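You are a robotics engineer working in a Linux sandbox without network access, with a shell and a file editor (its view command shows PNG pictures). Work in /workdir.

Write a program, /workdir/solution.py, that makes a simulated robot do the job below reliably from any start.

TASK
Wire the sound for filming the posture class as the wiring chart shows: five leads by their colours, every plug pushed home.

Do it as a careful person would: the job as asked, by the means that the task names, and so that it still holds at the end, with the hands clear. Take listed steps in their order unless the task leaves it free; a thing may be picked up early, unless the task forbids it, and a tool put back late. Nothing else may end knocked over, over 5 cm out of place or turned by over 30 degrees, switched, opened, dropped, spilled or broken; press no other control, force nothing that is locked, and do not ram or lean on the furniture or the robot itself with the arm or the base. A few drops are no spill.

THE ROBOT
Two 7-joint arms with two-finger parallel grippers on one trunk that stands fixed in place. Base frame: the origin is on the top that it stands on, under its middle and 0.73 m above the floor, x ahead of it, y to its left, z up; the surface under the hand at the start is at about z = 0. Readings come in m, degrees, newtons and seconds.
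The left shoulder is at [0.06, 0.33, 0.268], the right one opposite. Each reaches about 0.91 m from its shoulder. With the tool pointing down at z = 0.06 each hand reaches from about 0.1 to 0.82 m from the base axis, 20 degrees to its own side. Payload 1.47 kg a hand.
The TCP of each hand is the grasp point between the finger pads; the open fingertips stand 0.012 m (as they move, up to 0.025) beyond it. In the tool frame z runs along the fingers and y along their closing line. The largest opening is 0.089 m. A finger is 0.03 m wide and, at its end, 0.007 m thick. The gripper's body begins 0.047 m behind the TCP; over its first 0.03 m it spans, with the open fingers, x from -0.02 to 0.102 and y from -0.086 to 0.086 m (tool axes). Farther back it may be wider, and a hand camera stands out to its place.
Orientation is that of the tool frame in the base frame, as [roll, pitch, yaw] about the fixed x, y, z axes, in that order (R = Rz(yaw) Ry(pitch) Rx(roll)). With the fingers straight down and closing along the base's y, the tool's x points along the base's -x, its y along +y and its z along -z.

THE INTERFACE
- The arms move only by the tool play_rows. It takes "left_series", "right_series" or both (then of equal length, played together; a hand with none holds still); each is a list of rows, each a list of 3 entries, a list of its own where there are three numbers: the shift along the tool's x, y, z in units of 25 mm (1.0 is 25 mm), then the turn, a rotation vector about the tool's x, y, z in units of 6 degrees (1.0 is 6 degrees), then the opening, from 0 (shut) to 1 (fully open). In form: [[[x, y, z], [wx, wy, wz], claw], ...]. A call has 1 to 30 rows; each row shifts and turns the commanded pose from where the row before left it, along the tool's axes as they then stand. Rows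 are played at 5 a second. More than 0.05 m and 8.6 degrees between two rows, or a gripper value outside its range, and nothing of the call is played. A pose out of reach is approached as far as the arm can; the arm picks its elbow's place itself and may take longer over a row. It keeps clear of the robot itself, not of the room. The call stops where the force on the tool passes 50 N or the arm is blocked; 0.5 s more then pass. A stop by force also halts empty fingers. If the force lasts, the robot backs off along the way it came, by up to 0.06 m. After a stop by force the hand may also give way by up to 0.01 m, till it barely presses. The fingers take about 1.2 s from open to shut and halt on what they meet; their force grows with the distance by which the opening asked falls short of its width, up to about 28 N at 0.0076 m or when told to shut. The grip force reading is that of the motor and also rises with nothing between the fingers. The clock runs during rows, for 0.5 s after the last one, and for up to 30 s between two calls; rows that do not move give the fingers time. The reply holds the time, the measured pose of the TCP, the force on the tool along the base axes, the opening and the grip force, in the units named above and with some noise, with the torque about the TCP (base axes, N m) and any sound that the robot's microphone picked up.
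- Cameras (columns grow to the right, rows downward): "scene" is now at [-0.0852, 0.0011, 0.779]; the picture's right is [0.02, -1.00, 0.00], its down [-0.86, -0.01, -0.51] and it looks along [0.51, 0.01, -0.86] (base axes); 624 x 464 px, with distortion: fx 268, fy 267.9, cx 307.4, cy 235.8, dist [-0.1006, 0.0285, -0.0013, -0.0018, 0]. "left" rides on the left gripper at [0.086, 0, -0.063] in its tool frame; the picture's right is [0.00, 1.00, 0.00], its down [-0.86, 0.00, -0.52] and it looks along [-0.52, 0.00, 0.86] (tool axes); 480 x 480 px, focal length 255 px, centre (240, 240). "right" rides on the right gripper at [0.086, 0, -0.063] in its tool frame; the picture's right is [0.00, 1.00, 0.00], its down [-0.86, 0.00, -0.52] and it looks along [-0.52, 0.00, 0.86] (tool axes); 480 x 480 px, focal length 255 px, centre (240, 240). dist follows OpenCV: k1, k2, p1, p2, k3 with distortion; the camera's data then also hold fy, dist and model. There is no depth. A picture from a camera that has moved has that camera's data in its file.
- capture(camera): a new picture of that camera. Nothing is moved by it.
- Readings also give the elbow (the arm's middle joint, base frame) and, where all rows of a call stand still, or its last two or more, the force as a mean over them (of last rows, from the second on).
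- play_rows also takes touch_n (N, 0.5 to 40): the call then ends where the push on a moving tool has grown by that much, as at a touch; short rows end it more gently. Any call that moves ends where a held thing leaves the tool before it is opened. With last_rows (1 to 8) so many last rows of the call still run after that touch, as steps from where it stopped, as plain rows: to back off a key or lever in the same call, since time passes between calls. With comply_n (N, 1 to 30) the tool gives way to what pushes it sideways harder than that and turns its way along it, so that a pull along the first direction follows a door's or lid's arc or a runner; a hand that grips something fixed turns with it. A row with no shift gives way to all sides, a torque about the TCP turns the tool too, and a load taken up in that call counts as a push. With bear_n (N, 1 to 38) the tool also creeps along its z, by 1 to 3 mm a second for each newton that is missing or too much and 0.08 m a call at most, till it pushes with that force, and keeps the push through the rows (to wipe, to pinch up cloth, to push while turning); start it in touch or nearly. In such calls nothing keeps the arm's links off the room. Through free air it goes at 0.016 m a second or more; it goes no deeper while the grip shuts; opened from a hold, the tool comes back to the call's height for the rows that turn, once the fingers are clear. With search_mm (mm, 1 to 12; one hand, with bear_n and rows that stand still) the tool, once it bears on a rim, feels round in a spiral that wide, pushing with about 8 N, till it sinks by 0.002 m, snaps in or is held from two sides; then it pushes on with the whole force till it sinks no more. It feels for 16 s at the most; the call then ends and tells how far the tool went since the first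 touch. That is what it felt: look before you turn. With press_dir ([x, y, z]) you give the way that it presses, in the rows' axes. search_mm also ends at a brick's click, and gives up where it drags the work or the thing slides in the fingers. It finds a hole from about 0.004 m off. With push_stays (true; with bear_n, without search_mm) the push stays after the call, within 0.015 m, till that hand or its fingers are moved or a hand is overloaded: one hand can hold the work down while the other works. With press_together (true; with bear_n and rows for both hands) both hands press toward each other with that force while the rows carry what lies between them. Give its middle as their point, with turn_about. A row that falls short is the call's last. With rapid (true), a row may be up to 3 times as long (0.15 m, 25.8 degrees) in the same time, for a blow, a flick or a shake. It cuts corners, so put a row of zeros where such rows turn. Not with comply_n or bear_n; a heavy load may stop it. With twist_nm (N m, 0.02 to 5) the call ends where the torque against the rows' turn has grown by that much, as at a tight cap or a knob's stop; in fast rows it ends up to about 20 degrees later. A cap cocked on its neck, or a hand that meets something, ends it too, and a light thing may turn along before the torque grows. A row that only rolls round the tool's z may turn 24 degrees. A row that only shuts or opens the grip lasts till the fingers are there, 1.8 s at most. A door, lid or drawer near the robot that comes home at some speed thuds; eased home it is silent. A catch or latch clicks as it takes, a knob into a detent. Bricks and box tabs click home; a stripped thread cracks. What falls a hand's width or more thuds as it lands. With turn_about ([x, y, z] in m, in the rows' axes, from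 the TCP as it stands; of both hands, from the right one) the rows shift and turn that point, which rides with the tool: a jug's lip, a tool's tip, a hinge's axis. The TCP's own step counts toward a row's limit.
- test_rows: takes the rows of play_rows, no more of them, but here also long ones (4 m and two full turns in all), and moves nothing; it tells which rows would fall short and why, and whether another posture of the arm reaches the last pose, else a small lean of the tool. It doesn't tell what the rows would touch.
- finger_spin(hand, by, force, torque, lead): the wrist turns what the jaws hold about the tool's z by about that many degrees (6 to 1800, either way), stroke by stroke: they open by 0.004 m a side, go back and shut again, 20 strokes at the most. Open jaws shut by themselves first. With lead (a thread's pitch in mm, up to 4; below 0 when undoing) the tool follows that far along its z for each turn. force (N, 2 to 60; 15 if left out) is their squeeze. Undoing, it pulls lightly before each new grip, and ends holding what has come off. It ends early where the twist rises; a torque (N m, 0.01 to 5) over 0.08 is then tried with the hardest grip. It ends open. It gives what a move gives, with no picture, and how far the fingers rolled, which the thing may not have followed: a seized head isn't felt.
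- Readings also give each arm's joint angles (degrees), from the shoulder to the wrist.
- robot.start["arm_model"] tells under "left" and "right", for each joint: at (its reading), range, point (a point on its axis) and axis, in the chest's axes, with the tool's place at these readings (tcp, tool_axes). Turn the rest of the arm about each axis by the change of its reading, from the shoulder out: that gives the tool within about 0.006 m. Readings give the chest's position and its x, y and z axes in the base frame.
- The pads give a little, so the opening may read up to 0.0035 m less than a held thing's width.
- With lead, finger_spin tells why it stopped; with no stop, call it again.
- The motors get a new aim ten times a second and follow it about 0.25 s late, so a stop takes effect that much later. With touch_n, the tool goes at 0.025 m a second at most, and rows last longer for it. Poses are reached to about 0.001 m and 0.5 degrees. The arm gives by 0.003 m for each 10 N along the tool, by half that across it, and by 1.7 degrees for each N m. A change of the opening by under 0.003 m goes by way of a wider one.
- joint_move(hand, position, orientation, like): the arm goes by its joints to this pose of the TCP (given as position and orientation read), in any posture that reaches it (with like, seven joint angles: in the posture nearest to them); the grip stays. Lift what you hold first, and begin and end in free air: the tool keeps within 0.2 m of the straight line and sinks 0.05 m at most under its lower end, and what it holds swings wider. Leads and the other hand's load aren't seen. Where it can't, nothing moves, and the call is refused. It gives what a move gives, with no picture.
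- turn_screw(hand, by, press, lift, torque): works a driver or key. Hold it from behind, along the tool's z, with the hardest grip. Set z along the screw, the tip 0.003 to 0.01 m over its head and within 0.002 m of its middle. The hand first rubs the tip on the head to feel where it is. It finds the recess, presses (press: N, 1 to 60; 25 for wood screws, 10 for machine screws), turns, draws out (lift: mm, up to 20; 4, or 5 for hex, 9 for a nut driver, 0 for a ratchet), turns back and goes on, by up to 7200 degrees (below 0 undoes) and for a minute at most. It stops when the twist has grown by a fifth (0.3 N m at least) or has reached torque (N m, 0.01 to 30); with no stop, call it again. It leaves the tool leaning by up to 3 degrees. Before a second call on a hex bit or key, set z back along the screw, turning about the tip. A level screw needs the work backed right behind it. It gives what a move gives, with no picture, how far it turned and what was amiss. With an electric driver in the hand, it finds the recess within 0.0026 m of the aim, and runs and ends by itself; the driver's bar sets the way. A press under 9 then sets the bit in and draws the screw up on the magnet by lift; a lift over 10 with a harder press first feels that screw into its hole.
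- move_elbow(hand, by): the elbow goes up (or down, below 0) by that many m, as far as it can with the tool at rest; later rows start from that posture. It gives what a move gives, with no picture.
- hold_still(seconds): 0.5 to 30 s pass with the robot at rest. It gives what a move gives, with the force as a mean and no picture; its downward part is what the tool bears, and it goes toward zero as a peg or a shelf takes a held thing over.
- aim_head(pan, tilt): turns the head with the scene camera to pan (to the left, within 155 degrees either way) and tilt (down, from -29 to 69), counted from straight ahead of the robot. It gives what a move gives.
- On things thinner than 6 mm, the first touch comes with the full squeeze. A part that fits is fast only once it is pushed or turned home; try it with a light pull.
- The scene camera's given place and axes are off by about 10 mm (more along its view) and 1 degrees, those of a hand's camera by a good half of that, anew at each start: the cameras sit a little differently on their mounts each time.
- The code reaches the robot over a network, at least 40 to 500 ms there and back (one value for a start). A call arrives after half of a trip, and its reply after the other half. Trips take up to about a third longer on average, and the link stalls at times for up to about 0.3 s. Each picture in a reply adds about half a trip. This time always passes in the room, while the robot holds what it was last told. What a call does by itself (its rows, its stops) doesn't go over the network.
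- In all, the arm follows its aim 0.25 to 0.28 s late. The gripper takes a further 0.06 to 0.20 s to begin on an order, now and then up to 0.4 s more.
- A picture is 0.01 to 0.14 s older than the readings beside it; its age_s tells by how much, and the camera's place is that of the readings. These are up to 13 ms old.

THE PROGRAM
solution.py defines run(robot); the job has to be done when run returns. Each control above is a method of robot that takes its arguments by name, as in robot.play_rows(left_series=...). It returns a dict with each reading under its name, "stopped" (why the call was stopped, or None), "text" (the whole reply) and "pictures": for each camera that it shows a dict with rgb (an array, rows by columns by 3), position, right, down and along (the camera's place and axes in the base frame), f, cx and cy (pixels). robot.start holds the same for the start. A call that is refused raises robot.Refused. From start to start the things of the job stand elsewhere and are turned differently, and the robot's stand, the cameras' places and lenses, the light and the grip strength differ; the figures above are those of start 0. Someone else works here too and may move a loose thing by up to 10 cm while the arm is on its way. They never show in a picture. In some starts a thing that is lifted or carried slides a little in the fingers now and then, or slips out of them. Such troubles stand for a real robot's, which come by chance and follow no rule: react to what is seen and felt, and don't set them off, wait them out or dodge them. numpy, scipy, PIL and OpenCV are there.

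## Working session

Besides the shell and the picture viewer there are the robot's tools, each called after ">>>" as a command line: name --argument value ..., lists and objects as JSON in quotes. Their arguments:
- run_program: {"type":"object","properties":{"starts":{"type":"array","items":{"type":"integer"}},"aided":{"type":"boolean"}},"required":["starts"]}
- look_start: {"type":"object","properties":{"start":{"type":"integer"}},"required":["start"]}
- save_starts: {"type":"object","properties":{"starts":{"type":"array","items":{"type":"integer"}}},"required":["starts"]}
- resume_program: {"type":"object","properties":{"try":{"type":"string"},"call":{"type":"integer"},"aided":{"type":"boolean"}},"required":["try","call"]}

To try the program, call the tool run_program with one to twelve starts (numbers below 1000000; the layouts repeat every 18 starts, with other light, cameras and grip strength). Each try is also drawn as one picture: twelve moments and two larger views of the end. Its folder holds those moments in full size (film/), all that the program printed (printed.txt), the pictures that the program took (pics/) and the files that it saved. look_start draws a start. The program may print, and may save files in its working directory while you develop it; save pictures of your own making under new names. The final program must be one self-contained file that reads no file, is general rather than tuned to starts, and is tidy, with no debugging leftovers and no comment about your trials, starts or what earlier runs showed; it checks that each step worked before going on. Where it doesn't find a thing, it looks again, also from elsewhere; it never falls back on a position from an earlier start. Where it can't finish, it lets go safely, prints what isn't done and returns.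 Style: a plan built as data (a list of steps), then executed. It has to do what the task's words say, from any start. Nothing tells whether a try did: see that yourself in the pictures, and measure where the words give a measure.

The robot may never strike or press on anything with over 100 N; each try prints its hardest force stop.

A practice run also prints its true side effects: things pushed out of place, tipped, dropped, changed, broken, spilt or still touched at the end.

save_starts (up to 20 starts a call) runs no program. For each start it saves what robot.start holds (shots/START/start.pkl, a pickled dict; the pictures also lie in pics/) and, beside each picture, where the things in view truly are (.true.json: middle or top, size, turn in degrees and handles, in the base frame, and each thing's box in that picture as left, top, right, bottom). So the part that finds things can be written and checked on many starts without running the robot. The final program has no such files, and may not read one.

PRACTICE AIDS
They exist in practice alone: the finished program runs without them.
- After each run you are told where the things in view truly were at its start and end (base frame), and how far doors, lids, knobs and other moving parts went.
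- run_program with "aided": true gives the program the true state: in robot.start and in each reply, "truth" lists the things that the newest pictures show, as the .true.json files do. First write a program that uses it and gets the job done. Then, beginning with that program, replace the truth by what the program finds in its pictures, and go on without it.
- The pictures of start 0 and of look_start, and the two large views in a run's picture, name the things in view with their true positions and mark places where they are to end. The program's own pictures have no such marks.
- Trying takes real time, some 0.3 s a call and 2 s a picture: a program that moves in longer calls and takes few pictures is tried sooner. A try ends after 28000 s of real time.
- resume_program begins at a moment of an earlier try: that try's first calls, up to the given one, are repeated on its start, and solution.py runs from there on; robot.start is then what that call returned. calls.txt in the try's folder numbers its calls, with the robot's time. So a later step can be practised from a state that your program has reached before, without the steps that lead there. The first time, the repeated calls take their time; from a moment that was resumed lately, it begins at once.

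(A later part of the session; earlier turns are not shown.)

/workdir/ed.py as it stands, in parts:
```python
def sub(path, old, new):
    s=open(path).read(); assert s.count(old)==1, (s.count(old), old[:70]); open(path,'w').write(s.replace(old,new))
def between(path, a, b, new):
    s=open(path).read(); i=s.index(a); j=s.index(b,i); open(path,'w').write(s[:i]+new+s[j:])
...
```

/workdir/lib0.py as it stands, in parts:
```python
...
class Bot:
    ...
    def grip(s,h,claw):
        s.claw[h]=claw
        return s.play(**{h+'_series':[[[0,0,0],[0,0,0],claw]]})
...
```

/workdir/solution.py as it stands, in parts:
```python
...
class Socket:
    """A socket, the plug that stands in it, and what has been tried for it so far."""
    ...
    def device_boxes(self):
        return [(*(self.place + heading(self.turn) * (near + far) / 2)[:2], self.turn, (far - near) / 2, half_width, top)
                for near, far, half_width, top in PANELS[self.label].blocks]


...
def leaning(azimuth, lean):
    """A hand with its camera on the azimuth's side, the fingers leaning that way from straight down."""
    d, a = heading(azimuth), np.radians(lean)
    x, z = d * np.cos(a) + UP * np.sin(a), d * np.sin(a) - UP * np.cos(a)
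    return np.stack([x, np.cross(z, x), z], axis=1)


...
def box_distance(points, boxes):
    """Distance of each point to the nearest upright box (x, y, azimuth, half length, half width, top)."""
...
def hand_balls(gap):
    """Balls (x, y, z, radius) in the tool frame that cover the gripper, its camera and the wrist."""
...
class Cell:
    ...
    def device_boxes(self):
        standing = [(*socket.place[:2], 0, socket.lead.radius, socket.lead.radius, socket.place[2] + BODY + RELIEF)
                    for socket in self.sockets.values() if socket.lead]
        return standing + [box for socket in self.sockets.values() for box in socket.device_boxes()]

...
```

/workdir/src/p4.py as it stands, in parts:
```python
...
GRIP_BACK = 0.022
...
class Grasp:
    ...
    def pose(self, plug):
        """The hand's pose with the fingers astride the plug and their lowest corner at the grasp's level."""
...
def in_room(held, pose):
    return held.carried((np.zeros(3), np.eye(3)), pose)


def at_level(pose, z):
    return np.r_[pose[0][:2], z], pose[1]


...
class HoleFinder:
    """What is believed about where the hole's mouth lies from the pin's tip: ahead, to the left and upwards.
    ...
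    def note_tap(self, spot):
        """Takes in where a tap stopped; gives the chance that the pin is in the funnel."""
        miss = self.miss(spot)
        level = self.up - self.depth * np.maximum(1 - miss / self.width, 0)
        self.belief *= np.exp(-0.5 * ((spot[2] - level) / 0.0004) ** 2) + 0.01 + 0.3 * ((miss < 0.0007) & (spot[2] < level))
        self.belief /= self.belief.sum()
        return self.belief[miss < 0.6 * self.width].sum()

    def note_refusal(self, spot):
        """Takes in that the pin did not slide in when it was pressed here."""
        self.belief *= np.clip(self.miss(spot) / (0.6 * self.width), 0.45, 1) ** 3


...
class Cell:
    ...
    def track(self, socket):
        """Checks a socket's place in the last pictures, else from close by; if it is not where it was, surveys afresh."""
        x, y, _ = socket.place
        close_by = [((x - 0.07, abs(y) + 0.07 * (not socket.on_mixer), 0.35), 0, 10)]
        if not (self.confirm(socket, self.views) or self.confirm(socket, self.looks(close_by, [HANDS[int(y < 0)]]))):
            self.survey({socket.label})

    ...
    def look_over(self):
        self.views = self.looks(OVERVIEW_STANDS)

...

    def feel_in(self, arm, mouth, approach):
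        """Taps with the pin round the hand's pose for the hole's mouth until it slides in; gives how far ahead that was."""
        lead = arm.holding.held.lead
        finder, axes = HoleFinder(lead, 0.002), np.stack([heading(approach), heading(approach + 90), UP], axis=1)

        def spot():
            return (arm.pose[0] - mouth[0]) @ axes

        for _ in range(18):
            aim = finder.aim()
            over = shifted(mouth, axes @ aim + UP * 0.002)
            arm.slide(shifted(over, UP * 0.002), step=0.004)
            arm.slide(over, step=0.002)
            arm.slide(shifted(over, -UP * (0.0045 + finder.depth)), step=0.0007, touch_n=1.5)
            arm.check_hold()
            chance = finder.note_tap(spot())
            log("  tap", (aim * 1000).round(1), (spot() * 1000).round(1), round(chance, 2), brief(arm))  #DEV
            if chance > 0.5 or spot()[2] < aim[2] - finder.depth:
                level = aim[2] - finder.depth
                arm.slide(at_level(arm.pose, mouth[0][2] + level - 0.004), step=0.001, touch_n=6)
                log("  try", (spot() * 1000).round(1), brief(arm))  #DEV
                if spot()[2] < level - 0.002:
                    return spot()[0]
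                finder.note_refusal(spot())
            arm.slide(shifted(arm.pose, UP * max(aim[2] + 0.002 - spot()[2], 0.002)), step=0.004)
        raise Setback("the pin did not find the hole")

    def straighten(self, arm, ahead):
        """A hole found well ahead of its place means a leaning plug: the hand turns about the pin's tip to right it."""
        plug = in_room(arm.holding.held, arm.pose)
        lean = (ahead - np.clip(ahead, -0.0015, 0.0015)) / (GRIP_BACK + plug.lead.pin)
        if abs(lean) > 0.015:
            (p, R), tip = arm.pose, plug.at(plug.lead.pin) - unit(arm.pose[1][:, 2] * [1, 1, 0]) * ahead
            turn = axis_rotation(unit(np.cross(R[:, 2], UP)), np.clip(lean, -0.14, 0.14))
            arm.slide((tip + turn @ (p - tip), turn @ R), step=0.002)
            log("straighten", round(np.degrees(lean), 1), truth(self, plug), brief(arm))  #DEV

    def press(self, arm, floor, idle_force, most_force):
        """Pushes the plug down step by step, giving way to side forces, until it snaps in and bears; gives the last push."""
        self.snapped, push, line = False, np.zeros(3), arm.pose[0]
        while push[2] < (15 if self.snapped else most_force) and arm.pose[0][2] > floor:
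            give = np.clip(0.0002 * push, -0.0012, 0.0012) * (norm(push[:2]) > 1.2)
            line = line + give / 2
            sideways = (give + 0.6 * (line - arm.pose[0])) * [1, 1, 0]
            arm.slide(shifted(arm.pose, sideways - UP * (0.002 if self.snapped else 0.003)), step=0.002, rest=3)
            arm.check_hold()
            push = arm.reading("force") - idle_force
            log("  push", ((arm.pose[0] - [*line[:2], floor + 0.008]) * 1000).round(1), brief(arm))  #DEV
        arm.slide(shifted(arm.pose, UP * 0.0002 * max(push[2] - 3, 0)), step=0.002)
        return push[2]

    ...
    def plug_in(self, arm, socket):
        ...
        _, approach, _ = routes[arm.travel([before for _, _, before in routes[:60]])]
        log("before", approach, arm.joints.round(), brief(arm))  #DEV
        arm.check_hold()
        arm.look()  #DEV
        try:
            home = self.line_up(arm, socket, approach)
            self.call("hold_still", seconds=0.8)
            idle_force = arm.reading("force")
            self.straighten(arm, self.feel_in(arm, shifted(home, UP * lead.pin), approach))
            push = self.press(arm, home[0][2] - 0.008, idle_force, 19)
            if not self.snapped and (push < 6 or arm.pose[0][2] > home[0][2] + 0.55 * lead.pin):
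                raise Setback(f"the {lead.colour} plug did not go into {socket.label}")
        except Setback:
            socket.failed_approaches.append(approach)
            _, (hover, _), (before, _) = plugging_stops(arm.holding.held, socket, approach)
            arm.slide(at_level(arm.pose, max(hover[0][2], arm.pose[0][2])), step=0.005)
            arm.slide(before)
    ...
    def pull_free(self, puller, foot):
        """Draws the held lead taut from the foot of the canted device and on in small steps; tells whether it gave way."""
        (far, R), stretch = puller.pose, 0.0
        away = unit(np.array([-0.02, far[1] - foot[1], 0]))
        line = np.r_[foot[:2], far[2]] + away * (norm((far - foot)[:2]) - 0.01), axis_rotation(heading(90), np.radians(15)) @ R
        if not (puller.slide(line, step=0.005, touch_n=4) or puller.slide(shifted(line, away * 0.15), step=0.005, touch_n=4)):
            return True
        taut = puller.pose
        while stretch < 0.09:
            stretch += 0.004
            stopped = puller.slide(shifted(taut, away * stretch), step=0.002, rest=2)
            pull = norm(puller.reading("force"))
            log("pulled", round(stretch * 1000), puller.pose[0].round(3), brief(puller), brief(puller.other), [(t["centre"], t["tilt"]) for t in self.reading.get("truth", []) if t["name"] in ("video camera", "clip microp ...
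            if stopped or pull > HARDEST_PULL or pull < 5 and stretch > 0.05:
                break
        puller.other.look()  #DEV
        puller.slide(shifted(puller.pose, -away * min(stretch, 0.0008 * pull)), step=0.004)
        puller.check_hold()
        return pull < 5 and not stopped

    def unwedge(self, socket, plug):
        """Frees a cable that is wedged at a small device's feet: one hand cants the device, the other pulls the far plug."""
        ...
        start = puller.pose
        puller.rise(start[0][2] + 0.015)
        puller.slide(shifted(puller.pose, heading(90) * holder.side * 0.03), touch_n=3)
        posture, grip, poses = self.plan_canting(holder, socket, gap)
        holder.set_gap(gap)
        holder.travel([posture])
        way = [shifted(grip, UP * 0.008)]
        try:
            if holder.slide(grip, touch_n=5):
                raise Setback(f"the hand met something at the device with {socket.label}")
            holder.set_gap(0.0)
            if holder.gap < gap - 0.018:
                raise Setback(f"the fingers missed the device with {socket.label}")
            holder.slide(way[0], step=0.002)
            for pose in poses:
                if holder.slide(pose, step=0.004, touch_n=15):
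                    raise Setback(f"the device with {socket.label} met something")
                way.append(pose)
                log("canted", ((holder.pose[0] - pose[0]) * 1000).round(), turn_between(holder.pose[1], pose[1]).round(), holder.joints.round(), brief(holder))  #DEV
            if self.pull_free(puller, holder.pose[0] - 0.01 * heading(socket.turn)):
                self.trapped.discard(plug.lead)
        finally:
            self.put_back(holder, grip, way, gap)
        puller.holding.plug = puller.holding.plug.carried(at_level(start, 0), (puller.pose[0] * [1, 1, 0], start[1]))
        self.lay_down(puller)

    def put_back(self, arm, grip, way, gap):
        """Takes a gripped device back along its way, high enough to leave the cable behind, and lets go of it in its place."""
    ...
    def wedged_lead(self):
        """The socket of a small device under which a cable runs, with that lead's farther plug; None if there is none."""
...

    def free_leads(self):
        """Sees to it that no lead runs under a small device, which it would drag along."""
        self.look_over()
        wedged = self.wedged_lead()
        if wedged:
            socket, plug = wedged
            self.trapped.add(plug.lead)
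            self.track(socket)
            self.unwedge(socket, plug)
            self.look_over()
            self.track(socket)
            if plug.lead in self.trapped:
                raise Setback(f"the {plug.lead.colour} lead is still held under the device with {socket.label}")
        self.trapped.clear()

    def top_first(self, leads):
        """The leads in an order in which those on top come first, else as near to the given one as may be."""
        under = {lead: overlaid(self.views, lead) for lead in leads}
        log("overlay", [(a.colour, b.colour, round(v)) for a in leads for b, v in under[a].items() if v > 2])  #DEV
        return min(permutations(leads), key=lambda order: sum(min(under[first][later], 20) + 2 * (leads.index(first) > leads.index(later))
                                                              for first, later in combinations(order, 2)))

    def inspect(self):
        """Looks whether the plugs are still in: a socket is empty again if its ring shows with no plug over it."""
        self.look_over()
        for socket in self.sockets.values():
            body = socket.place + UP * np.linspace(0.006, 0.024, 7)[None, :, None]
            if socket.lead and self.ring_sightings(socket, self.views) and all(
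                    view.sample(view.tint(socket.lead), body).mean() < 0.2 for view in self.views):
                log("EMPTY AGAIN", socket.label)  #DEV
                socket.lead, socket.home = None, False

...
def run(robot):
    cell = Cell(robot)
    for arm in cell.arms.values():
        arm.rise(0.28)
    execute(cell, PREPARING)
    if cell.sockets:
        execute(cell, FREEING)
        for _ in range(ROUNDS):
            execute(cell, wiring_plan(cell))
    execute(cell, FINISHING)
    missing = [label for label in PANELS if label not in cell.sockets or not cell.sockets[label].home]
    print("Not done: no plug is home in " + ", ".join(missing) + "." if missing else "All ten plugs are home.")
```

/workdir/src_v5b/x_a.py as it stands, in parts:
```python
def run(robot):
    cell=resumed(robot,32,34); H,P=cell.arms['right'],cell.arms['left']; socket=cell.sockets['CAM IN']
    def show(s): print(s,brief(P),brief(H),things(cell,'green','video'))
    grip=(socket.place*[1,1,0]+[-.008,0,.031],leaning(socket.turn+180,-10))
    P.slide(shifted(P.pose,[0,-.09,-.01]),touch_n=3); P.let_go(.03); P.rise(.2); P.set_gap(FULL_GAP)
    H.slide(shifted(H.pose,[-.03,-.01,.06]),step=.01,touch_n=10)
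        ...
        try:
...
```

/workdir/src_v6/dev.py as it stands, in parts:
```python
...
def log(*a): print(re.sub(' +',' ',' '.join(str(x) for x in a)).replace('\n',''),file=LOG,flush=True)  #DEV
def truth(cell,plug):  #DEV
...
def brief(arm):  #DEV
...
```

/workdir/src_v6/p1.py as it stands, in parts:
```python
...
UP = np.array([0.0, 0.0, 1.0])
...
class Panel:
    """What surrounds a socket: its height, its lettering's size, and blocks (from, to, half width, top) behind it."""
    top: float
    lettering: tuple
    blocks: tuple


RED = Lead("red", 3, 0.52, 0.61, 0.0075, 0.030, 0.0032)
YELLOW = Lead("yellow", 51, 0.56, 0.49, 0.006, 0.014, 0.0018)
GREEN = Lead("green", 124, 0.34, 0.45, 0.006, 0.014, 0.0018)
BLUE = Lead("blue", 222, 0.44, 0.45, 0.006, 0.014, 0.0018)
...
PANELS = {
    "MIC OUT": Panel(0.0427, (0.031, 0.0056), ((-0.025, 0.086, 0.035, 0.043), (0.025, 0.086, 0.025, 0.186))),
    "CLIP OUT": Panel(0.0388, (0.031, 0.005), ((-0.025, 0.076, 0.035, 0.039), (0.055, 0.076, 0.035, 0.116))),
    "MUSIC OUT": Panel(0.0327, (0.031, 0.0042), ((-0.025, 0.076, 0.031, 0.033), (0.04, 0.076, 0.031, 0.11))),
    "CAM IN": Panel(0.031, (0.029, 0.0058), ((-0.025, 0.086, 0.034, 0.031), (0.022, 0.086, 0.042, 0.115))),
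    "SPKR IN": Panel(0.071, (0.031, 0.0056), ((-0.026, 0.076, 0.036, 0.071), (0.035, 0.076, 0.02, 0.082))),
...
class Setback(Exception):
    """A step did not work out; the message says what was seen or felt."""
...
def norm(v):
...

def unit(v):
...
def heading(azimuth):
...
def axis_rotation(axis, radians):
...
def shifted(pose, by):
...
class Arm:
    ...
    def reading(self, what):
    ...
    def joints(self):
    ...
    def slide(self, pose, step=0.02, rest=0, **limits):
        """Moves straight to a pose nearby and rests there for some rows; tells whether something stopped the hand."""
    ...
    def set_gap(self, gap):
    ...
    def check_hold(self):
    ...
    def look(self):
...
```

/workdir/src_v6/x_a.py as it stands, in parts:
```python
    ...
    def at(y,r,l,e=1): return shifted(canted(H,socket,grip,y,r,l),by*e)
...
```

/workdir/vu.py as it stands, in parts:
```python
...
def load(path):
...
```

```bash
cd /workdir && cp -r src src_v7a && cat ed.py && cat > e1.py <<'E'
from ed import *
sub(p1,'''    """What surrounds a socket: its height, its lettering's size, and blocks (from, to, half width, top) behind it."""
    top: float
    lettering: tuple
    blocks: tuple
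''','''    """What surrounds a socket: its height, its lettering's size, and blocks (from, to, half width, top) behind it.

    A light device can be held safely by its sides in one hand.
    """
    top: float
    lettering: tuple
    blocks: tuple
    light: bool = False
''')
sub(p1,'(0.055, 0.076, 0.035, 0.116))),','(0.055, 0.076, 0.035, 0.116)), light=True),')
sub(p1,'(0.04, 0.076, 0.031, 0.11))),','(0.04, 0.076, 0.031, 0.11)), light=True),')
sub(p4,'''def at_level(pose, z):''','''def righted(held, pose, ahead, share):
    """The hand's pose turned about the pin's tip, to right a plug whose lean accounts for a share of its hole's offset ahead."""
    (p, R), plug = pose, in_room(held, pose)
    tip = plug.at(plug.lead.pin) - unit(R[:, 2] * [1, 1, 0]) * ahead
    turn = axis_rotation(unit(np.cross(R[:, 2], UP)), np.clip(share * ahead / (GRIP_BACK + plug.lead.pin), -0.14, 0.14))
    return tip + turn @ (p - tip), turn @ R


def at_level(pose, z):''')
between(p4,'    def feel_in(self','    def press(self','''    def feel_in(self, arm, mouth, approach):
        """Taps with the pin round the hand's pose for the hole's mouth until it slides in.

        A hole that is found well off its place means a leaning plug, which is then righted.
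        """
        held, refusals = arm.holding.held, []
        finder, axes = HoleFinder(held.lead, 0.002), np.stack([heading(approach), heading(approach + 90), UP], axis=1)

        def spot():
            return (arm.pose[0] - mouth[0]) @ axes

        for _ in range(20):
            aim = finder.aim()
            over = shifted(mouth, axes @ aim + UP * 0.002)
            arm.slide(shifted(over, UP * 0.002), step=0.004)
            arm.slide(over, step=0.002)
            arm.slide(shifted(over, -UP * (0.0045 + finder.depth)), step=0.0007, touch_n=1.5)
            arm.check_hold()
            chance = finder.note_tap(spot())
            log("  tap", (aim * 1000).round(1), (spot() * 1000).round(1), round(chance, 2), brief(arm))  #DEV
            if chance > 0.5 or spot()[2] < aim[2] - finder.depth:
                level = aim[2] - finder.depth
                arm.slide(at_level(arm.pose, mouth[0][2] + level - 0.004), step=0.001, touch_n=6)
                log("  try", (spot() * 1000).round(1), brief(arm))  #DEV
                ahead = spot()[0]
                if spot()[2] < level - 0.002:
                    if abs(ahead) > 0.002:
                        arm.slide(righted(held, arm.pose, ahead, 1 - 0.0015 / abs(ahead)), step=0.002)
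                        log("straighten", round(ahead * 1000, 1), truth(self, in_room(held, arm.pose)), brief(arm))  #DEV
                    return
                finder.note_refusal(spot())
                refusals.append(ahead)
            arm.slide(shifted(arm.pose, UP * max(aim[2] + 0.002 - spot()[2], 0.002)), step=0.004)
            if len(refusals) == 5 and abs(np.median(refusals)) > 0.0025:
                mouth, refusals = righted(held, mouth, np.median(refusals), 1.0), []
                log("RIGHTED")  #DEV
        raise Setback("the pin did not find the hole")

''')
sub(p4,"self.straighten(arm, self.feel_in(arm, shifted(home, UP * lead.pin), approach))","self.feel_in(arm, shifted(home, UP * lead.pin), approach)")
sub(p4,'''        puller.slide(shifted(puller.pose, -away * min(stretch, 0.0008 * pull)), step=0.004)
        puller.check_hold()
        return pull < 5 and not stopped
''','''        freed = pull < 5 and not stopped
        if not freed:
            puller.slide(shifted(taut, -away * 0.06), step=0.005)
        puller.check_hold()
        return freed
''')
between(p4,'    def free_leads(self','    def top_first(self','''    def free_leads(self):
        """Sees to it that no lead runs under a small device, which it would drag along; a heavy device is left alone."""
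        self.look_over()
        wedged, self.trapped = self.wedged_lead(), set()
        if wedged:
            socket, plug = wedged
            self.trapped = {plug.lead}
            if PANELS[socket.label].light:
                self.track(socket)
                self.unwedge(socket, plug)
                self.look_over()
                self.track(socket)
                if self.trapped:
                    raise Setback(f"the {plug.lead.colour} lead is still held under the device with {socket.label}")

''')
sub(p4,'''        """Looks whether the plugs are still in: a socket is empty again if its ring shows with no plug over it."""
        self.look_over()
''','''        """Looks whether a lead is still trapped, and the plugs still in: a ring that shows with no plug over it is empty."""
        self.look_over()
        if self.trapped and not self.wedged_lead():
            self.trapped.clear()
''')
sub(p4,'''    missing = [label''','''    for lead in cell.trapped:
        print(f"The {lead.colour} lead is held fast under a device and was left there.")
    missing = [label''')
E
python3 e1.py && cat src/res.py src/x_a.py && python3 build.py src/res.py src/x_a.py && python3 lint.py | grep -v "unused local"; cat runs/041_*/log.txt | cut -c1-200 | tail -40
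```

```text
def sub(path, old, new):
    s=open(path).read(); assert s.count(old)==1, (s.count(old), old[:70]); open(path,'w').write(s.replace(old,new))
def between(path, a, b, new):
    s=open(path).read(); i=s.index(a); j=s.index(b,i); open(path,'w').write(s[:i]+new+s[j:])
p1,p2,p3,p4=('src/p%d.py'%i for i in (1,2,3,4))
import pickle,sys,os
class Proxy:
    def __init__(s,robot,start): s.__dict__.update(robot=robot,start=start)
    def __getattr__(s,k): return getattr(s.robot,k)
def resumed(robot,run,s,plugged=()):
    st=pickle.load(open(f'/workdir/shots/{s%18}/start.pkl','rb')); r=robot.hold_still(seconds=.5)
    cell=Cell(Proxy(robot,{**st,**r})); now=r['time']; f=f'/workdir/runs/{run:03d}_start{s}/state.pkl'
    if os.path.exists(f):
        S=pickle.load(open(f,'rb')); K,A=S[max(t for t in S if t<=now+.1)]
        cell.sockets={k:Socket(k,p,t,{l.colour:l for l in LEADS}.get(c),h,fa) for k,(p,t,c,h,fa) in K.items()}
    else:
        K,A=pickle.load(open(f'/workdir/v/cell{run}_{s}.pkl','rb')); cell.sockets={k:Socket(k,*x) for k,x in K.items()}; t=0
        for l in open(f'/workdir/runs/{run:03d}_start{s}/log.txt'):
            if l.startswith('=='): t=float(l.split()[-1]); lead=[x for x in LEADS if x.colour==l.split()[1]][0]
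            if t>now: break
            if l.startswith('DONE'): x=re.match(r'DONE (.*) (True|False)',l); cell.sockets[x[1]].lead=lead; cell.sockets[x[1]].home=x[2]=='True'
    for a,(mo,w) in zip(cell.arms.values(),A):
        a.mount,a.white=mo,w
        if r[a.name+'_gripper_force']>10: a.opening=0.0
    return cell
def things(cell,*names): return [(t['name'],t['centre'],t.get('yaw'),t.get('tilt')) for t in cell.reading.get('truth',[]) if any(n in t['name'] for n in names)]
def run(robot):
    s=60 if robot.start['right_gripper_force']>10 else 52
    cell=resumed(robot,40,s); socket=cell.sockets['CLIP OUT' if s==60 else 'CAM IN']; lead=PURPLE if s==60 else GREEN
    H,P=(cell.arms[h] for h in (HANDS if s==60 else HANDS[::-1]))
    plug=Plug(lead,np.r_[P.pose[0][:2]+[0,P.side*.046],lead.radius],heading(90*P.side))
    def pick(m): P.holding=Hold(plug,PULLING_GRASPS[0],P.gap,in_tool(plug,P.pose))
    cell.close_in=lambda *a:None; cell.pick=pick; cell.lay_down=lambda a:None; P.rise=lambda h:None
    cell.trapped.add(lead); cell.unwedge(socket,plug); log('trapped',cell.trapped)
2004 lines
unused globals {'sys', 'run', 'things'}
foreign attrs on self/arm/cell/socket: set()
MOVED clip microphone receiver t 152.6 total [-1. -2. 21.] 0.0
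MOVED clip microphone receiver t 155.1 total [-79. 1. 24.] 0.0
MOVED clip microphone receiver t 158.1 total [-100. -119. 23.] -10.0
MOVED clip microphone receiver t 159.4 total [ -94. -100. 32.] -20.0
MOVED clip microphone receiver t 160.6 total [-86. -80. 34.] -19.0
MOVED clip microphone receiver t 161.8 total [-80. -63. 28.] -19.0
MOVED clip microphone receiver t 164.6 total [-80. -62. 12.] -19.0
MOVED clip microphone receiver t 174.3 total [-84. -69. 13.] -19.0
```

>>> resume_program --try "040_start60" --call 87 --aided true

```text
start 60: the program crashed; ended at 159 s after 9 calls; force stops 0; side effects: sd purple lead b is still touched; picture: runs/046_start60/film.png
truly, at the start (base frame, m): red lead middle [0.238, -0.01, 0.003]; red plug middle [0.237, 0.292, 0.007], turned 1.0 degrees; red plug middle [0.237, -0.312, 0.007], turned 179.0 degrees; yellow lead middle [0.14, -0.069, 0.003]; yellow plug middle [0.109, 0.168, 0.006], turned 23.0 degrees; yellow plug middle [0.171, -0.306, 0.006], turned 15.0 degrees; green lead middle [0.3, -0.099, 0.004]; green plug middle [0.3, 0.125, 0.006], turned -8.0 degrees; green plug middle [0.31, -0.322, 0.006], turned 179.0 degrees; blue lead middle [0.203, -0.08, 0.003]; blue plug middle [0.204, 0.134, 0.006], turned 178.0 degrees; blue plug middle [0.204, -0.294, 0.006], turned 3.0 degrees; purple lead middle [0.327, 0.048, 0.004]; purple plug middle [0.385, 0.308, 0.008], turned -61.0 degrees; purple plug middle [0.274, -0.213, 0.008], turned 0.0 degrees; video camera middle [0.396, -0.235, 0.058], turned -90.0 degrees
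truly, at the end (base frame, m): red lead middle [0.238, -0.01, 0.003]; red plug middle [0.237, 0.292, 0.007], turned 1.0 degrees; red plug middle [0.237, -0.312, 0.007], turned 179.0 degrees; yellow lead middle [0.14, -0.069, 0.003]; yellow plug middle [0.109, 0.168, 0.006], turned 23.0 degrees; yellow plug middle [0.171, -0.306, 0.006], turned 15.0 degrees; green lead middle [0.301, -0.099, 0.004]; green plug middle [0.299, 0.126, 0.006], turned -6.0 degrees; green plug middle [0.31, -0.322, 0.006], turned 179.0 degrees; blue lead middle [0.203, -0.08, 0.003]; blue plug middle [0.204, 0.134, 0.006], turned 178.0 degrees; blue plug middle [0.204, -0.294, 0.006], turned 3.0 degrees; purple lead middle [0.319, 0.058, 0.005]; purple plug middle [0.386, 0.309, 0.008], turned 144.0 degrees; purple plug middle [0.275, -0.184, 0.022], turned -6.0 degrees; sound mixer middle [0.382, -0.051, 0.031], turned -89.0 degrees
Traceback (most recent call last):
  File "solution.py", line 2004, in run
    cell.trapped.add(lead); cell.unwedge(socket,plug); log('trapped',cell.trapped)
                            ~~~~~~~~~~~~^^^^^^^^^^^^^
  File "solution.py", line 1808, in unwedge
    raise Setback(f"the hand met something at the device with {socket.label}")
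<run_path>.Setback: the hand met something at the device with CLIP OUT
```

```bash
cd /workdir && cat runs/046_start60/log.txt | cut -c1-200 | tail -20; cat runs/046_start60/calls.txt | tail -14 | cut -c1-220; ls runs/046_start60/pics runs/046_start60/film
```

```text
canting -3 0.045 10 8.7
canting -3 0.045 20 7.6
canting -3 0.06 0 9.9
canting -3 0.06 10 9.4
canting -3 0.075 0 11.1
canting -3 0.075 10 10.4
canting -10 0.045 0 10.7
canting -10 0.045 10 10.2
canting -10 0.045 20 0
canting -10 0.06 0 0
canting -10 0.06 10 11.1
canting -10 0.075 0 0
canting -10 0.075 10 0
canting -16 0.045 0 0
canting -16 0.045 10 12.0
canting -16 0.045 20 0
canting -16 0.06 0 0
canting -16 0.06 10 0
canting -16 0.075 0 0
canting -16 0.075 10 0
83 131.0 s play_rows
84 132.9 s play_rows
85 134.3 s play_rows
86 135.1 s play_rows
87 137.4 s play_rows
88 138.5 s hold_still
89 140.3 s play_rows
90 142.0 s play_rows
91 145.8 s joint_move
92 149.5 s joint_move
93 154.2 s play_rows
94 155.8 s play_rows
95 157.0 s play_rows
96 158.9 s joint_move
runs/046_start60/film:
00_135s.png
01_135s.png
02_146s.png
03_146s.png
04_146s.png
05_146s.png
06_154s.png
07_154s.png
08_154s.png
09_154s.png
10_159s.png
11_159s.png
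ls: cannot access 'runs/046_start60/pics': No such file or directory
```

View /workdir/runs/046_start60/film.png

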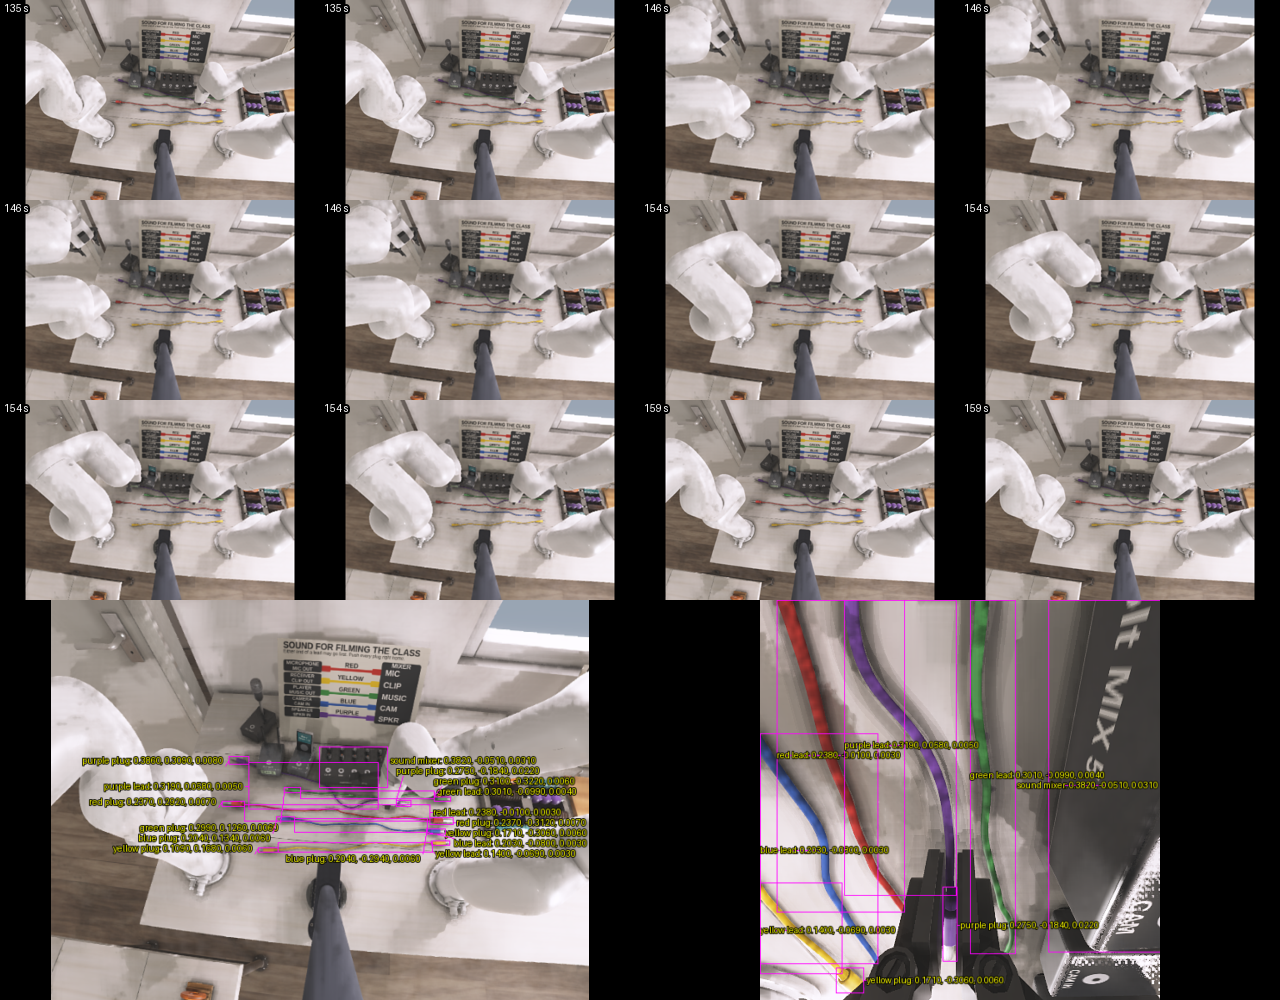

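```bash
cd /workdir && grep -n "def plan_canting\|def grip_device\|def unwedge" -A26 src_v6/p4.py | cut -c1-220 | head -70; head -30 runs/040_start60/log.txt | cut -c1-200; cat src/x_b.py
```

```text
801:    def grip_device(self, arm, socket):
802-        """Takes a small device by its sides; gives the hand's pose there."""
803-        choices, gap = [], 2 * socket.half_width + 0.008
804-        for lean in (-3, -6, -10, -15, -20):
805-            grip = np.r_[(socket.place - 0.006 * heading(socket.turn))[:2], 0.033], leaning(socket.turn + 180, lean)
806-            stops = [(shifted(grip, -grip[1][:, 2] * 0.1), 0.015), (grip, -0.002)]
807-            stops += [(canted(arm, socket, grip, yaw, roll, 0), -np.inf)
808-                      for yaw, roll in ((0, 0), (0, CANT / 2), (0, CANT), (SLANTS[0] / 2, CANT), (SLANTS[0], CANT))]
809-            choices += [(cost, chain[0], grip) for chain, cost in zip(*arm.routes(stops, gap=gap))]
810-        if not choices:
811-            raise Setback(f"no hand can get at the device with {socket.label}")
812-        _, posture, grip = min(choices, key=lambda choice: choice[0])
813-        log("grip device", socket.label, arm.name, posture.round(), grip[1][:, 2].round(2))  #DEV
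814-        arm.set_gap(gap)
815-        arm.travel([posture])
816-        if arm.slide(grip, touch_n=5):
817-            raise Setback(f"the hand met something at the device with {socket.label}")
818-        arm.set_gap(0.0)
819-        if arm.gap < gap - 0.018:
820-            raise Setback(f"the fingers missed the device with {socket.label}")
821-        return grip
822-
823-    def work_loose(self, puller, socket, grip):
824-        """Pulls the lead from under the canted device, which is turned either way in turn; tells whether it came free."""
825-        holder, (far, R) = puller.other, puller.pose
826-        foot, span = np.r_[socket.place[:2] - [DRAWN_OUT, 0], far[2]], norm((far - socket.place)[:2])
827-        away = unit(np.array([-0.075, puller.side * span, 0]))
--
853:    def unwedge(self, socket, plug):
854-        """Frees a cable that is wedged under a small device: one hand holds the device, the other pulls the far plug."""
855-        puller = self.arms[HANDS[int(plug.shoulder[1] < socket.place[1])]]
856-        holder = puller.other
857-        self.pick(self.close_in(plug, partial(self.plan_shifting, PULLING_GRASPS, [puller], []), []))
858-        start = puller.pose
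859-        puller.rise(start[0][2] + 0.015)
860-        grip = self.grip_device(holder, socket)
861-        try:
862-            holder.slide(shifted(grip, UP * 0.008), step=0.004)
863-            if self.work_loose(puller, socket, grip):
864-                self.trapped.discard(plug.lead)
865-        finally:
866-            holder.slide(canted(holder, socket, grip, 0, 0, 0.012), step=0.005, touch_n=15)
867-            holder.slide(shifted(grip, UP * 0.012), step=0.005, touch_n=15)
868-            holder.slide(grip, step=0.002, touch_n=20)
869-            log("put back", ((holder.pose[0] - grip[0]) * 1000).round(), brief(holder)); holder.look()  #DEV
870-            holder.let_go(2 * socket.half_width + 0.008)
871-            holder.slide(shifted(holder.pose, -grip[1][:, 2] * 0.1))
872-        holder.rise(0.2)
873-        holder.park()
874-        puller.holding.plug = puller.holding.plug.carried(at_level(start, 0), (puller.pose[0] * [1, 1, 0], start[1]))
875-        self.lay_down(puller)
876-
877-    def wedged_lead(self):
878-        """The socket of a small device under which a cable runs, with that lead's farther plug; None if there is none."""
879-        for lead in LEADS:
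stand (0.33, 0.25, 0.34)
merits [0.86 0.86 0.96 0.9 0.93 0.9 0.92 0.91 0.92 0.9 ]
survey {}
move [ 0.276 -0.22 0.008] -90 right G(46,180,0,0) None 5.2 [ 34. -32. 2. 166. 1. 46. -55.]
close 0.9 0.021 [-2. 1. -0.] TRUE [-0.3 1.7 0.5] tilt 90
then G(46,180,0,0) None 5.3 6
close 0.89 0.023 [ 0. 0. -0.] TRUE [-0.7 1.6 0.5] tilt 90
shut 0.0072 [ 1.8 0.1 -0.1] TRUE [0.3 1.6 0.5] tilt 90
grip device CLIP OUT left [-39. -47. 62. 154. 48. 60. 167.] [ 0.05 -0. -1. ]
MOVED clip microphone receiver t 157.1 total [-35. 0. 9.] 0.0
MOVED clip microphone receiver t 159.4 total [-34. 43. 15.] 0.0
MOVED clip microphone receiver t 161.4 total [-13. 34. 12.] -32.0
MOVED clip microphone receiver t 168.5 total [-19. 20. 10.] -32.0
pulled 32 -10 F=[1.7, 13.0, 0.7] gap=0.0075 the force on t F=[-0.3, -12.3, -1.7] gap=0.07 the force on t [ -7. -17. 0.] 1.0 [-36. 4. 35. 151. 40. 53. 117.]
MOVED clip microphone receiver t 171.7 total [-34. 41. 13.] 0.0
MOVED clip microphone receiver t 173.9 total [-35. 0. 20.] 0.0
tug True 5 F=[1.3, 1.9, -0.6] gap=0.0075 the force on t F=[-0.2, -2.9, -5.0] gap=0.07 the force on t
MOVED clip microphone receiver t 180.5 total [-34. -1. 8.] 0.0
MOVED clip microphone receiver t 182.7 total [-34. 43. 14.] 0.0
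MOVED clip microphone receiver t 184.8 total [-50. 38. 14.] 20.0
MOVED clip microphone receiver t 193.1 total [-50. 20. 10.] 17.0
pulled -20 20 F=[2.0, 11.3, -0.5] gap=0.0075 the force on t F=[-1.7, -11.5, -1.3] gap=0.07 the force on t [ -3. -17. 1.] 3.0 [ -7. -17. 24. 172. 97. 36. 127.]
MOVED clip microphone receiver t 196.3 total [-34. 42. 14.] 0.0
MOVED clip microphone receiver t 198.6 total [-34. 0. 19.] 0.0
tug True 4 F=[-1.2, 2.9, -0.2] gap=0.0075 the force on t F=[0.2, -2.1, -4.3] gap=0.07 the force on t
MOVED clip microphone receiver t 203.9 total [-34. 0. 7.] 0.0
MOVED clip microphone receiver t 206.1 total [-35. 42. 15.] 0.0
MOVED clip microphone receiver t 208.2 total [-11. 36. 12.] -32.0
MOVED clip microphone receiver t 215.3 total [-20. 18. 10.] -32.0
pulled 32 -10 F=[2.3, 11.2, 0.0] gap=0.0075 the force on t F=[-1.3, -11.1, -1.4] gap=0.07 the force on t [ -8. -19. 1.] 1.0 [-38. 4. 38. 151. 40. 52. 117.]
def pull_free(self,P,foot):
    H=P.other; far,R=P.pose; R=axis_rotation(heading(90),np.radians(15))@R; hold=H.pose; socket=self.sockets['CAM IN']
    def show(x): log(x,P.pose[0].round(3),brief(P),brief(H),[t[1:] for t in things(self,'green plug','video')])
    for slant,yaw in ((-22,0),(8,12),(0,0)):
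        turn=axis_rotation(UP,np.radians(yaw)); H.slide((hold[0]+[-yaw*.001,yaw*.001,0],turn@hold[1]),step=.004,touch_n=15)
        away=heading(90-slant); Rs=axis_rotation(UP,np.radians(-slant))@R; base=np.r_[foot[:2],far[2]]
        P.slide((base+away*.27,Rs),step=.01,touch_n=4); P.slide((base+away*.42,Rs),step=.005,touch_n=4); show('taut %d %d'%(slant,yaw))
        taut=P.pose; d=.012
        while d<.1:
            d+=.004; st=P.slide(shifted(taut,away*d),step=.002,rest=2); f=norm(P.reading('force')); show(round(d*1000))
            if st or f>42 or f<5 and d>.05 or H.gap<.05: break
        H.look(); P.slide((base+away*.27,Rs),step=.008)
        if f<5: return True
    return False
Cell.pull_free=pull_free; Cell.put_back=lambda *a:None
```

```bash
cd /workdir && python3 - <<'E'
import pickle,json,glob
K,A=pickle.load(open('v/cell40_60.pkl','rb')); print({k:(x[0].round(4),round(x[1],1)) for k,x in K.items() if k in('CLIP OUT','MUSIC OUT','MIC OUT')})
for f in glob.glob('shots/6/pics/*.true.json')[:3]:
    T=json.load(open(f)); T=T if isinstance(T,list) else T.get('things',T)
    print([{k:v for k,v in t.items() if k!='box'} for t in T if 'receiver' in t['name']])
E
python3 - <<'E'
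import sys; sys.path.insert(0,'/workdir')
import os; os.chdir('/workdir')
from ed import *
sub(p4,'''            if holder.slide(grip, touch_n=5):
''','''            if holder.slide(grip, touch_n=5):
                log("met device", ((holder.pose[0] - grip[0]) * 1000).round(1), grip[0].round(3), holder.joints.round(), self.reading["stopped"], brief(holder), self.reading[holder.name + "_torque"]); holder.look()  #DEV
''')
E
python3 build.py src/res.py src/x_a.py
```

```text
{'MUSIC OUT': (array([0.3736, 0.1129, 0.0317]), np.float64(-12.5)), 'MIC OUT': (array([0.4952, 0.2785, 0.0417]), np.float64(-25.0)), 'CLIP OUT': (array([0.3656, 0.2022, 0.0395]), np.float64(0.0))}
[]
[]
[]
2005 lines
```

>>> resume_program --try "040_start60" --call 87 --aided true

```text
start 60: the program crashed; ended at 159 s after 10 calls; force stops 0; side effects: sd purple lead b is still touched; picture: runs/047_start60/film.png
truly, at the start (base frame, m): red lead middle [0.238, -0.01, 0.003]; red plug middle [0.237, 0.292, 0.007], turned 1.0 degrees; red plug middle [0.237, -0.312, 0.007], turned 179.0 degrees; yellow lead middle [0.14, -0.069, 0.003]; yellow plug middle [0.109, 0.168, 0.006], turned 23.0 degrees; yellow plug middle [0.171, -0.306, 0.006], turned 15.0 degrees; green lead middle [0.3, -0.099, 0.004]; green plug middle [0.3, 0.125, 0.006], turned -8.0 degrees; green plug middle [0.31, -0.322, 0.006], turned 179.0 degrees; blue lead middle [0.203, -0.08, 0.003]; blue plug middle [0.204, 0.134, 0.006], turned 178.0 degrees; blue plug middle [0.204, -0.294, 0.006], turned 3.0 degrees; purple lead middle [0.327, 0.048, 0.004]; purple plug middle [0.385, 0.308, 0.008], turned -61.0 degrees; purple plug middle [0.274, -0.213, 0.008], turned 0.0 degrees; video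 camera middle [0.396, -0.235, 0.058], turned -90.0 degrees
truly, at the end (base frame, m): red lead middle [0.238, -0.01, 0.003]; red plug middle [0.237, 0.292, 0.007], turned 1.0 degrees; red plug middle [0.237, -0.312, 0.007], turned 179.0 degrees; yellow lead middle [0.14, -0.069, 0.003]; yellow plug middle [0.109, 0.168, 0.006], turned 23.0 degrees; yellow plug middle [0.171, -0.306, 0.006], turned 15.0 degrees; green lead middle [0.301, -0.099, 0.004]; green plug middle [0.299, 0.126, 0.006], turned -6.0 degrees; green plug middle [0.31, -0.322, 0.006], turned 179.0 degrees; blue lead middle [0.203, -0.08, 0.003]; blue plug middle [0.204, 0.134, 0.006], turned 178.0 degrees; blue plug middle [0.204, -0.294, 0.006], turned 3.0 degrees; purple lead middle [0.319, 0.058, 0.005]; purple plug middle [0.386, 0.309, 0.008], turned 145.0 degrees; purple plug middle [0.275, -0.185, 0.022], turned -6.0 degrees; sound mixer middle [0.382, -0.051, 0.031], turned -89.0 degrees
Traceback (most recent call last):
  File "solution.py", line 2005, in run
    cell.trapped.add(lead); cell.unwedge(socket,plug); log('trapped',cell.trapped)
                            ~~~~~~~~~~~~^^^^^^^^^^^^^
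  File "solution.py", line 1809, in unwedge
    raise Setback(f"the hand met something at the device with {socket.label}")
<run_path>.Setback: the hand met something at the device with CLIP OUT
```

```bash
cd /workdir && grep "met dev" runs/047_start60/log.txt | cut -c1-400; ls runs/047_start60/pics; python3 - <<'E'
import pickle
st=pickle.load(open('shots/6/start.pkl','rb'))
import glob,json
for f in glob.glob('shots/6/**/*.true.json',recursive=True):
    T=json.load(open(f)); print(f,type(T), [t for t in (T if isinstance(T,list) else T['things']) if 'receiver' in str(t)][:1])
E
```

```text
met device [ 0.1 -1.4 7.3] [0.36 0.202 0.033] [-54. -32. 88. 156. 58. 37. 163.] stopped in row 5 (left hand): the force on the tool changed by as much as was asked; the commanded pose now lies on the row's line, as far along as the tool got F=[-0.1, 0.1, 1.9] gap=0.0781 the force on t [-0.03, -0.01, -0.03]
118_left.json
118_left.png
shots/6/pics/000_scene.true.json <class 'dict'> []
shots/6/pics/000_right.true.json <class 'dict'> []
shots/6/pics/000_left.true.json <class 'dict'> []
```

View /workdir/runs/047_start60/pics/118_left.png

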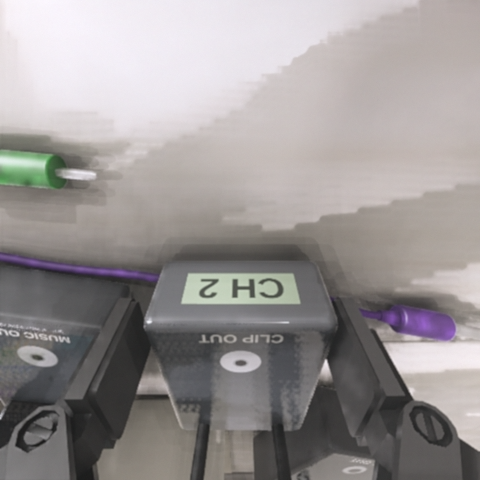

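```bash
cd /workdir && grep -n "grip\|step" src_v7a/x_b.py | head -3; sed -n 85,95p runs/040_start60/calls.txt; python3 - <<'E'
import sys; sys.path.insert(0,'/workdir')
import pickle,json,glob
f=sorted(glob.glob('runs/040_start60/pics/*.json'))
print(len(f),f[:3])
print(list(json.load(open(f[0])).keys()))
E
grep -h "receiver" runs/0{23_start6,32_start24,40_start60}/*.txt | grep -o "clip microphone receiver middle[^;]*" | head
```

```text
5:        turn=axis_rotation(UP,np.radians(yaw)); H.slide((hold[0]+[-yaw*.001,yaw*.001,0],turn@hold[1]),step=.004,touch_n=15)
7:        P.slide((base+away*.27,Rs),step=.01,touch_n=4); P.slide((base+away*.42,Rs),step=.005,touch_n=4); show('taut %d %d'%(slant,yaw))
10:            d+=.004; st=P.slide(shifted(taut,away*d),step=.002,rest=2); f=norm(P.reading('force')); show(round(d*1000))
85 134.3 s play_rows
86 135.1 s play_rows
87 137.4 s play_rows
88 141.1 s joint_move
89 144.8 s joint_move
90 149.5 s play_rows
91 151.4 s play_rows
92 152.6 s play_rows
93 154.4 s play_rows
94 157.1 s play_rows
95 159.4 s play_rows
53 ['runs/040_start60/pics/000_left.json', 'runs/040_start60/pics/000_right.json', 'runs/040_start60/pics/000_scene.json']
['position', 'right', 'down', 'along', 'f', 'cx', 'cy', 'age_s']
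```

```bash
cd /workdir && cat t43.py | head -30; cat > t51.py <<'E'
import pickle,numpy as np,sys,os,importlib.util
os.chdir('/tmp'); sp=importlib.util.spec_from_file_location('m','/workdir/solution.py'); m=importlib.util.module_from_spec(sp); sys.modules['m']=m; sp.loader.exec_module(m)
K,A=pickle.load(open('/workdir/v/cell40_60.pkl','rb')); S={k:m.Socket(k,*x) for k,x in K.items()}
s=S['CLIP OUT']; B=m.hand_balls(.078)
for back in (.006,.010):
  for lean in (-3,-6,-10):
    for z in (.033,.040):
        p=np.r_[(s.place-back*m.heading(s.turn))[:2],z]; R=m.leaning(s.turn+180,lean); out=[]
        for nm,bx in (('ant',s.device_boxes()[1:]),('player',S['MUSIC OUT'].device_boxes())):
            d=m.box_distance(p+B[:,:3]@R.T,bx)-B[:,3]; out+=[nm,round(d.min()*1000,1),B[d.argmin()].round(3)]
        print(back,lean,z,*out)
E
python3 t51.py
```

```text
from t38 import *
import time
m.log=print
for s in (6,16):
    t0=[float(l.split()[-1]) for l in open(f'runs/023_start{s}/log.txt') if l.startswith('==')][0]
    cell=cell_at(23,s,t0); socket=cell.sockets['CLIP OUT' if s==6 else 'CAM IN']; H=cell.arms['left' if s==6 else 'right']
    setq(cell,H.other,m.Arm.PARKED); t=time.time(); print(cell.plan_canting(H,socket,2*socket.half_width+.008)[0].round(),time.time()-t)
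0.006 -3 0.033 ant 7.8 [-0.04   0.    -0.105  0.028] player 1.4 [ 0.008 -0.045  0.008  0.008]
0.006 -3 0.04 ant 12.8 [-0.04   0.    -0.105  0.028] player 1.4 [ 0.008 -0.045  0.008  0.008]
0.006 -6 0.033 ant 13.1 [-0.04   0.    -0.105  0.028] player 1.2 [ 0.008 -0.045  0.008  0.008]
0.006 -6 0.04 ant 17.8 [-0.04   0.    -0.105  0.028] player 1.2 [ 0.008 -0.045  0.008  0.008]
0.006 -10 0.033 ant 20.3 [-0.04   0.    -0.105  0.028] player 1.0 [ 0.008 -0.045  0.008  0.008]
0.006 -10 0.04 ant 24.6 [-0.04   0.    -0.105  0.028] player 1.0 [ 0.008 -0.045  0.008  0.008]
0.01 -3 0.033 ant 10.8 [-0.04   0.    -0.105  0.028] player 2.1 [-0.008 -0.045  0.008  0.008]
0.01 -3 0.04 ant 15.5 [-0.04   0.    -0.105  0.028] player 2.1 [-0.008 -0.045  0.008  0.008]
0.01 -6 0.033 ant 16.3 [-0.04   0.    -0.105  0.028] player 2.2 [-0.008 -0.045  0.008  0.008]
0.01 -6 0.04 ant 20.7 [-0.04   0.    -0.105  0.028] player 2.2 [-0.008 -0.045  0.008  0.008]
0.01 -10 0.033 ant 23.7 [-0.04   0.    -0.105  0.028] player 2.3 [-0.008 -0.045  0.008  0.008]
0.01 -10 0.04 ant 27.7 [-0.04   0.    -0.105  0.028] player 2.3 [-0.008 -0.045  0.008  0.008]
```

```bash
cd /workdir && cat > e2.py <<'E'
from ed import *
between(p4,'''            if holder.slide(grip, touch_n=5):''','''            holder.set_gap(0.0)
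            if holder.gap < gap''','''            if not holder.slide(shifted(grip, UP * 0.013), touch_n=5):
                holder.set_gap(gap - 0.005)
                holder.slide(grip, step=0.003, touch_n=8)
            log("at device", ((holder.pose[0] - grip[0]) * 1000).round(1), brief(holder))  #DEV
            if norm(holder.pose[0] - grip[0]) > 0.005:
                raise Setback(f"the hand met something at the device with {socket.label}")
''')
sub(p4,"socket.place - 0.006 * heading(socket.turn)","socket.place - 0.008 * heading(socket.turn)")
sub(p4,"self.put_back(holder, grip, way, gap)","self.put_back(holder, grip, way, gap - 0.003)")
E
python3 e2.py && python3 build.py src/res.py src/x_a.py
```

```text
2008 lines
```

>>> resume_program --try "040_start60" --call 87 --aided true

```text
start 60: the program ran to its end; ended at 211 s after 39 calls; force stops 0; side effects: sd purple lead b is still touched; sd purple lead is still touched; picture: runs/048_start60/film.png
truly, at the start (base frame, m): red lead middle [0.238, -0.01, 0.003]; red plug middle [0.237, 0.292, 0.007], turned 1.0 degrees; red plug middle [0.237, -0.312, 0.007], turned 179.0 degrees; yellow lead middle [0.14, -0.069, 0.003]; yellow plug middle [0.109, 0.168, 0.006], turned 23.0 degrees; yellow plug middle [0.171, -0.306, 0.006], turned 15.0 degrees; green lead middle [0.3, -0.099, 0.004]; green plug middle [0.3, 0.125, 0.006], turned -8.0 degrees; green plug middle [0.31, -0.322, 0.006], turned 179.0 degrees; blue lead middle [0.203, -0.08, 0.003]; blue plug middle [0.204, 0.134, 0.006], turned 178.0 degrees; blue plug middle [0.204, -0.294, 0.006], turned 3.0 degrees; purple lead middle [0.327, 0.048, 0.004]; purple plug middle [0.385, 0.308, 0.008], turned -61.0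 degrees; purple plug middle [0.274, -0.213, 0.008], turned 0.0 degrees; video camera middle [0.396, -0.235, 0.058], turned -90.0 degrees
truly, at the end (base frame, m): red lead middle [0.236, -0.01, 0.003]; red plug middle [0.238, 0.292, 0.008], turned 156.0 degrees; red plug middle [0.238, -0.312, 0.008], turned 162.0 degrees; yellow lead middle [0.14, -0.069, 0.003]; yellow plug middle [0.109, 0.168, 0.006], turned 23.0 degrees; yellow plug middle [0.171, -0.306, 0.006], turned 15.0 degrees; green lead middle [0.294, -0.105, 0.003]; green plug middle [0.289, 0.117, 0.006], turned -38.0 degrees; green plug middle [0.311, -0.327, 0.006], turned 160.0 degrees; blue lead middle [0.203, -0.08, 0.003]; blue plug middle [0.204, 0.134, 0.006], turned 178.0 degrees; blue plug middle [0.204, -0.294, 0.006], turned 3.0 degrees; purple lead middle [0.305, 0.074, 0.007]; purple plug middle [0.38, 0.303, 0.008], turned 167.0 degrees; purple plug middle [0.288, -0.155, 0.016], turned -7.0 degrees; sound mixer middle [0.384, -0.05, 0.03], turned -90.0 degrees
```

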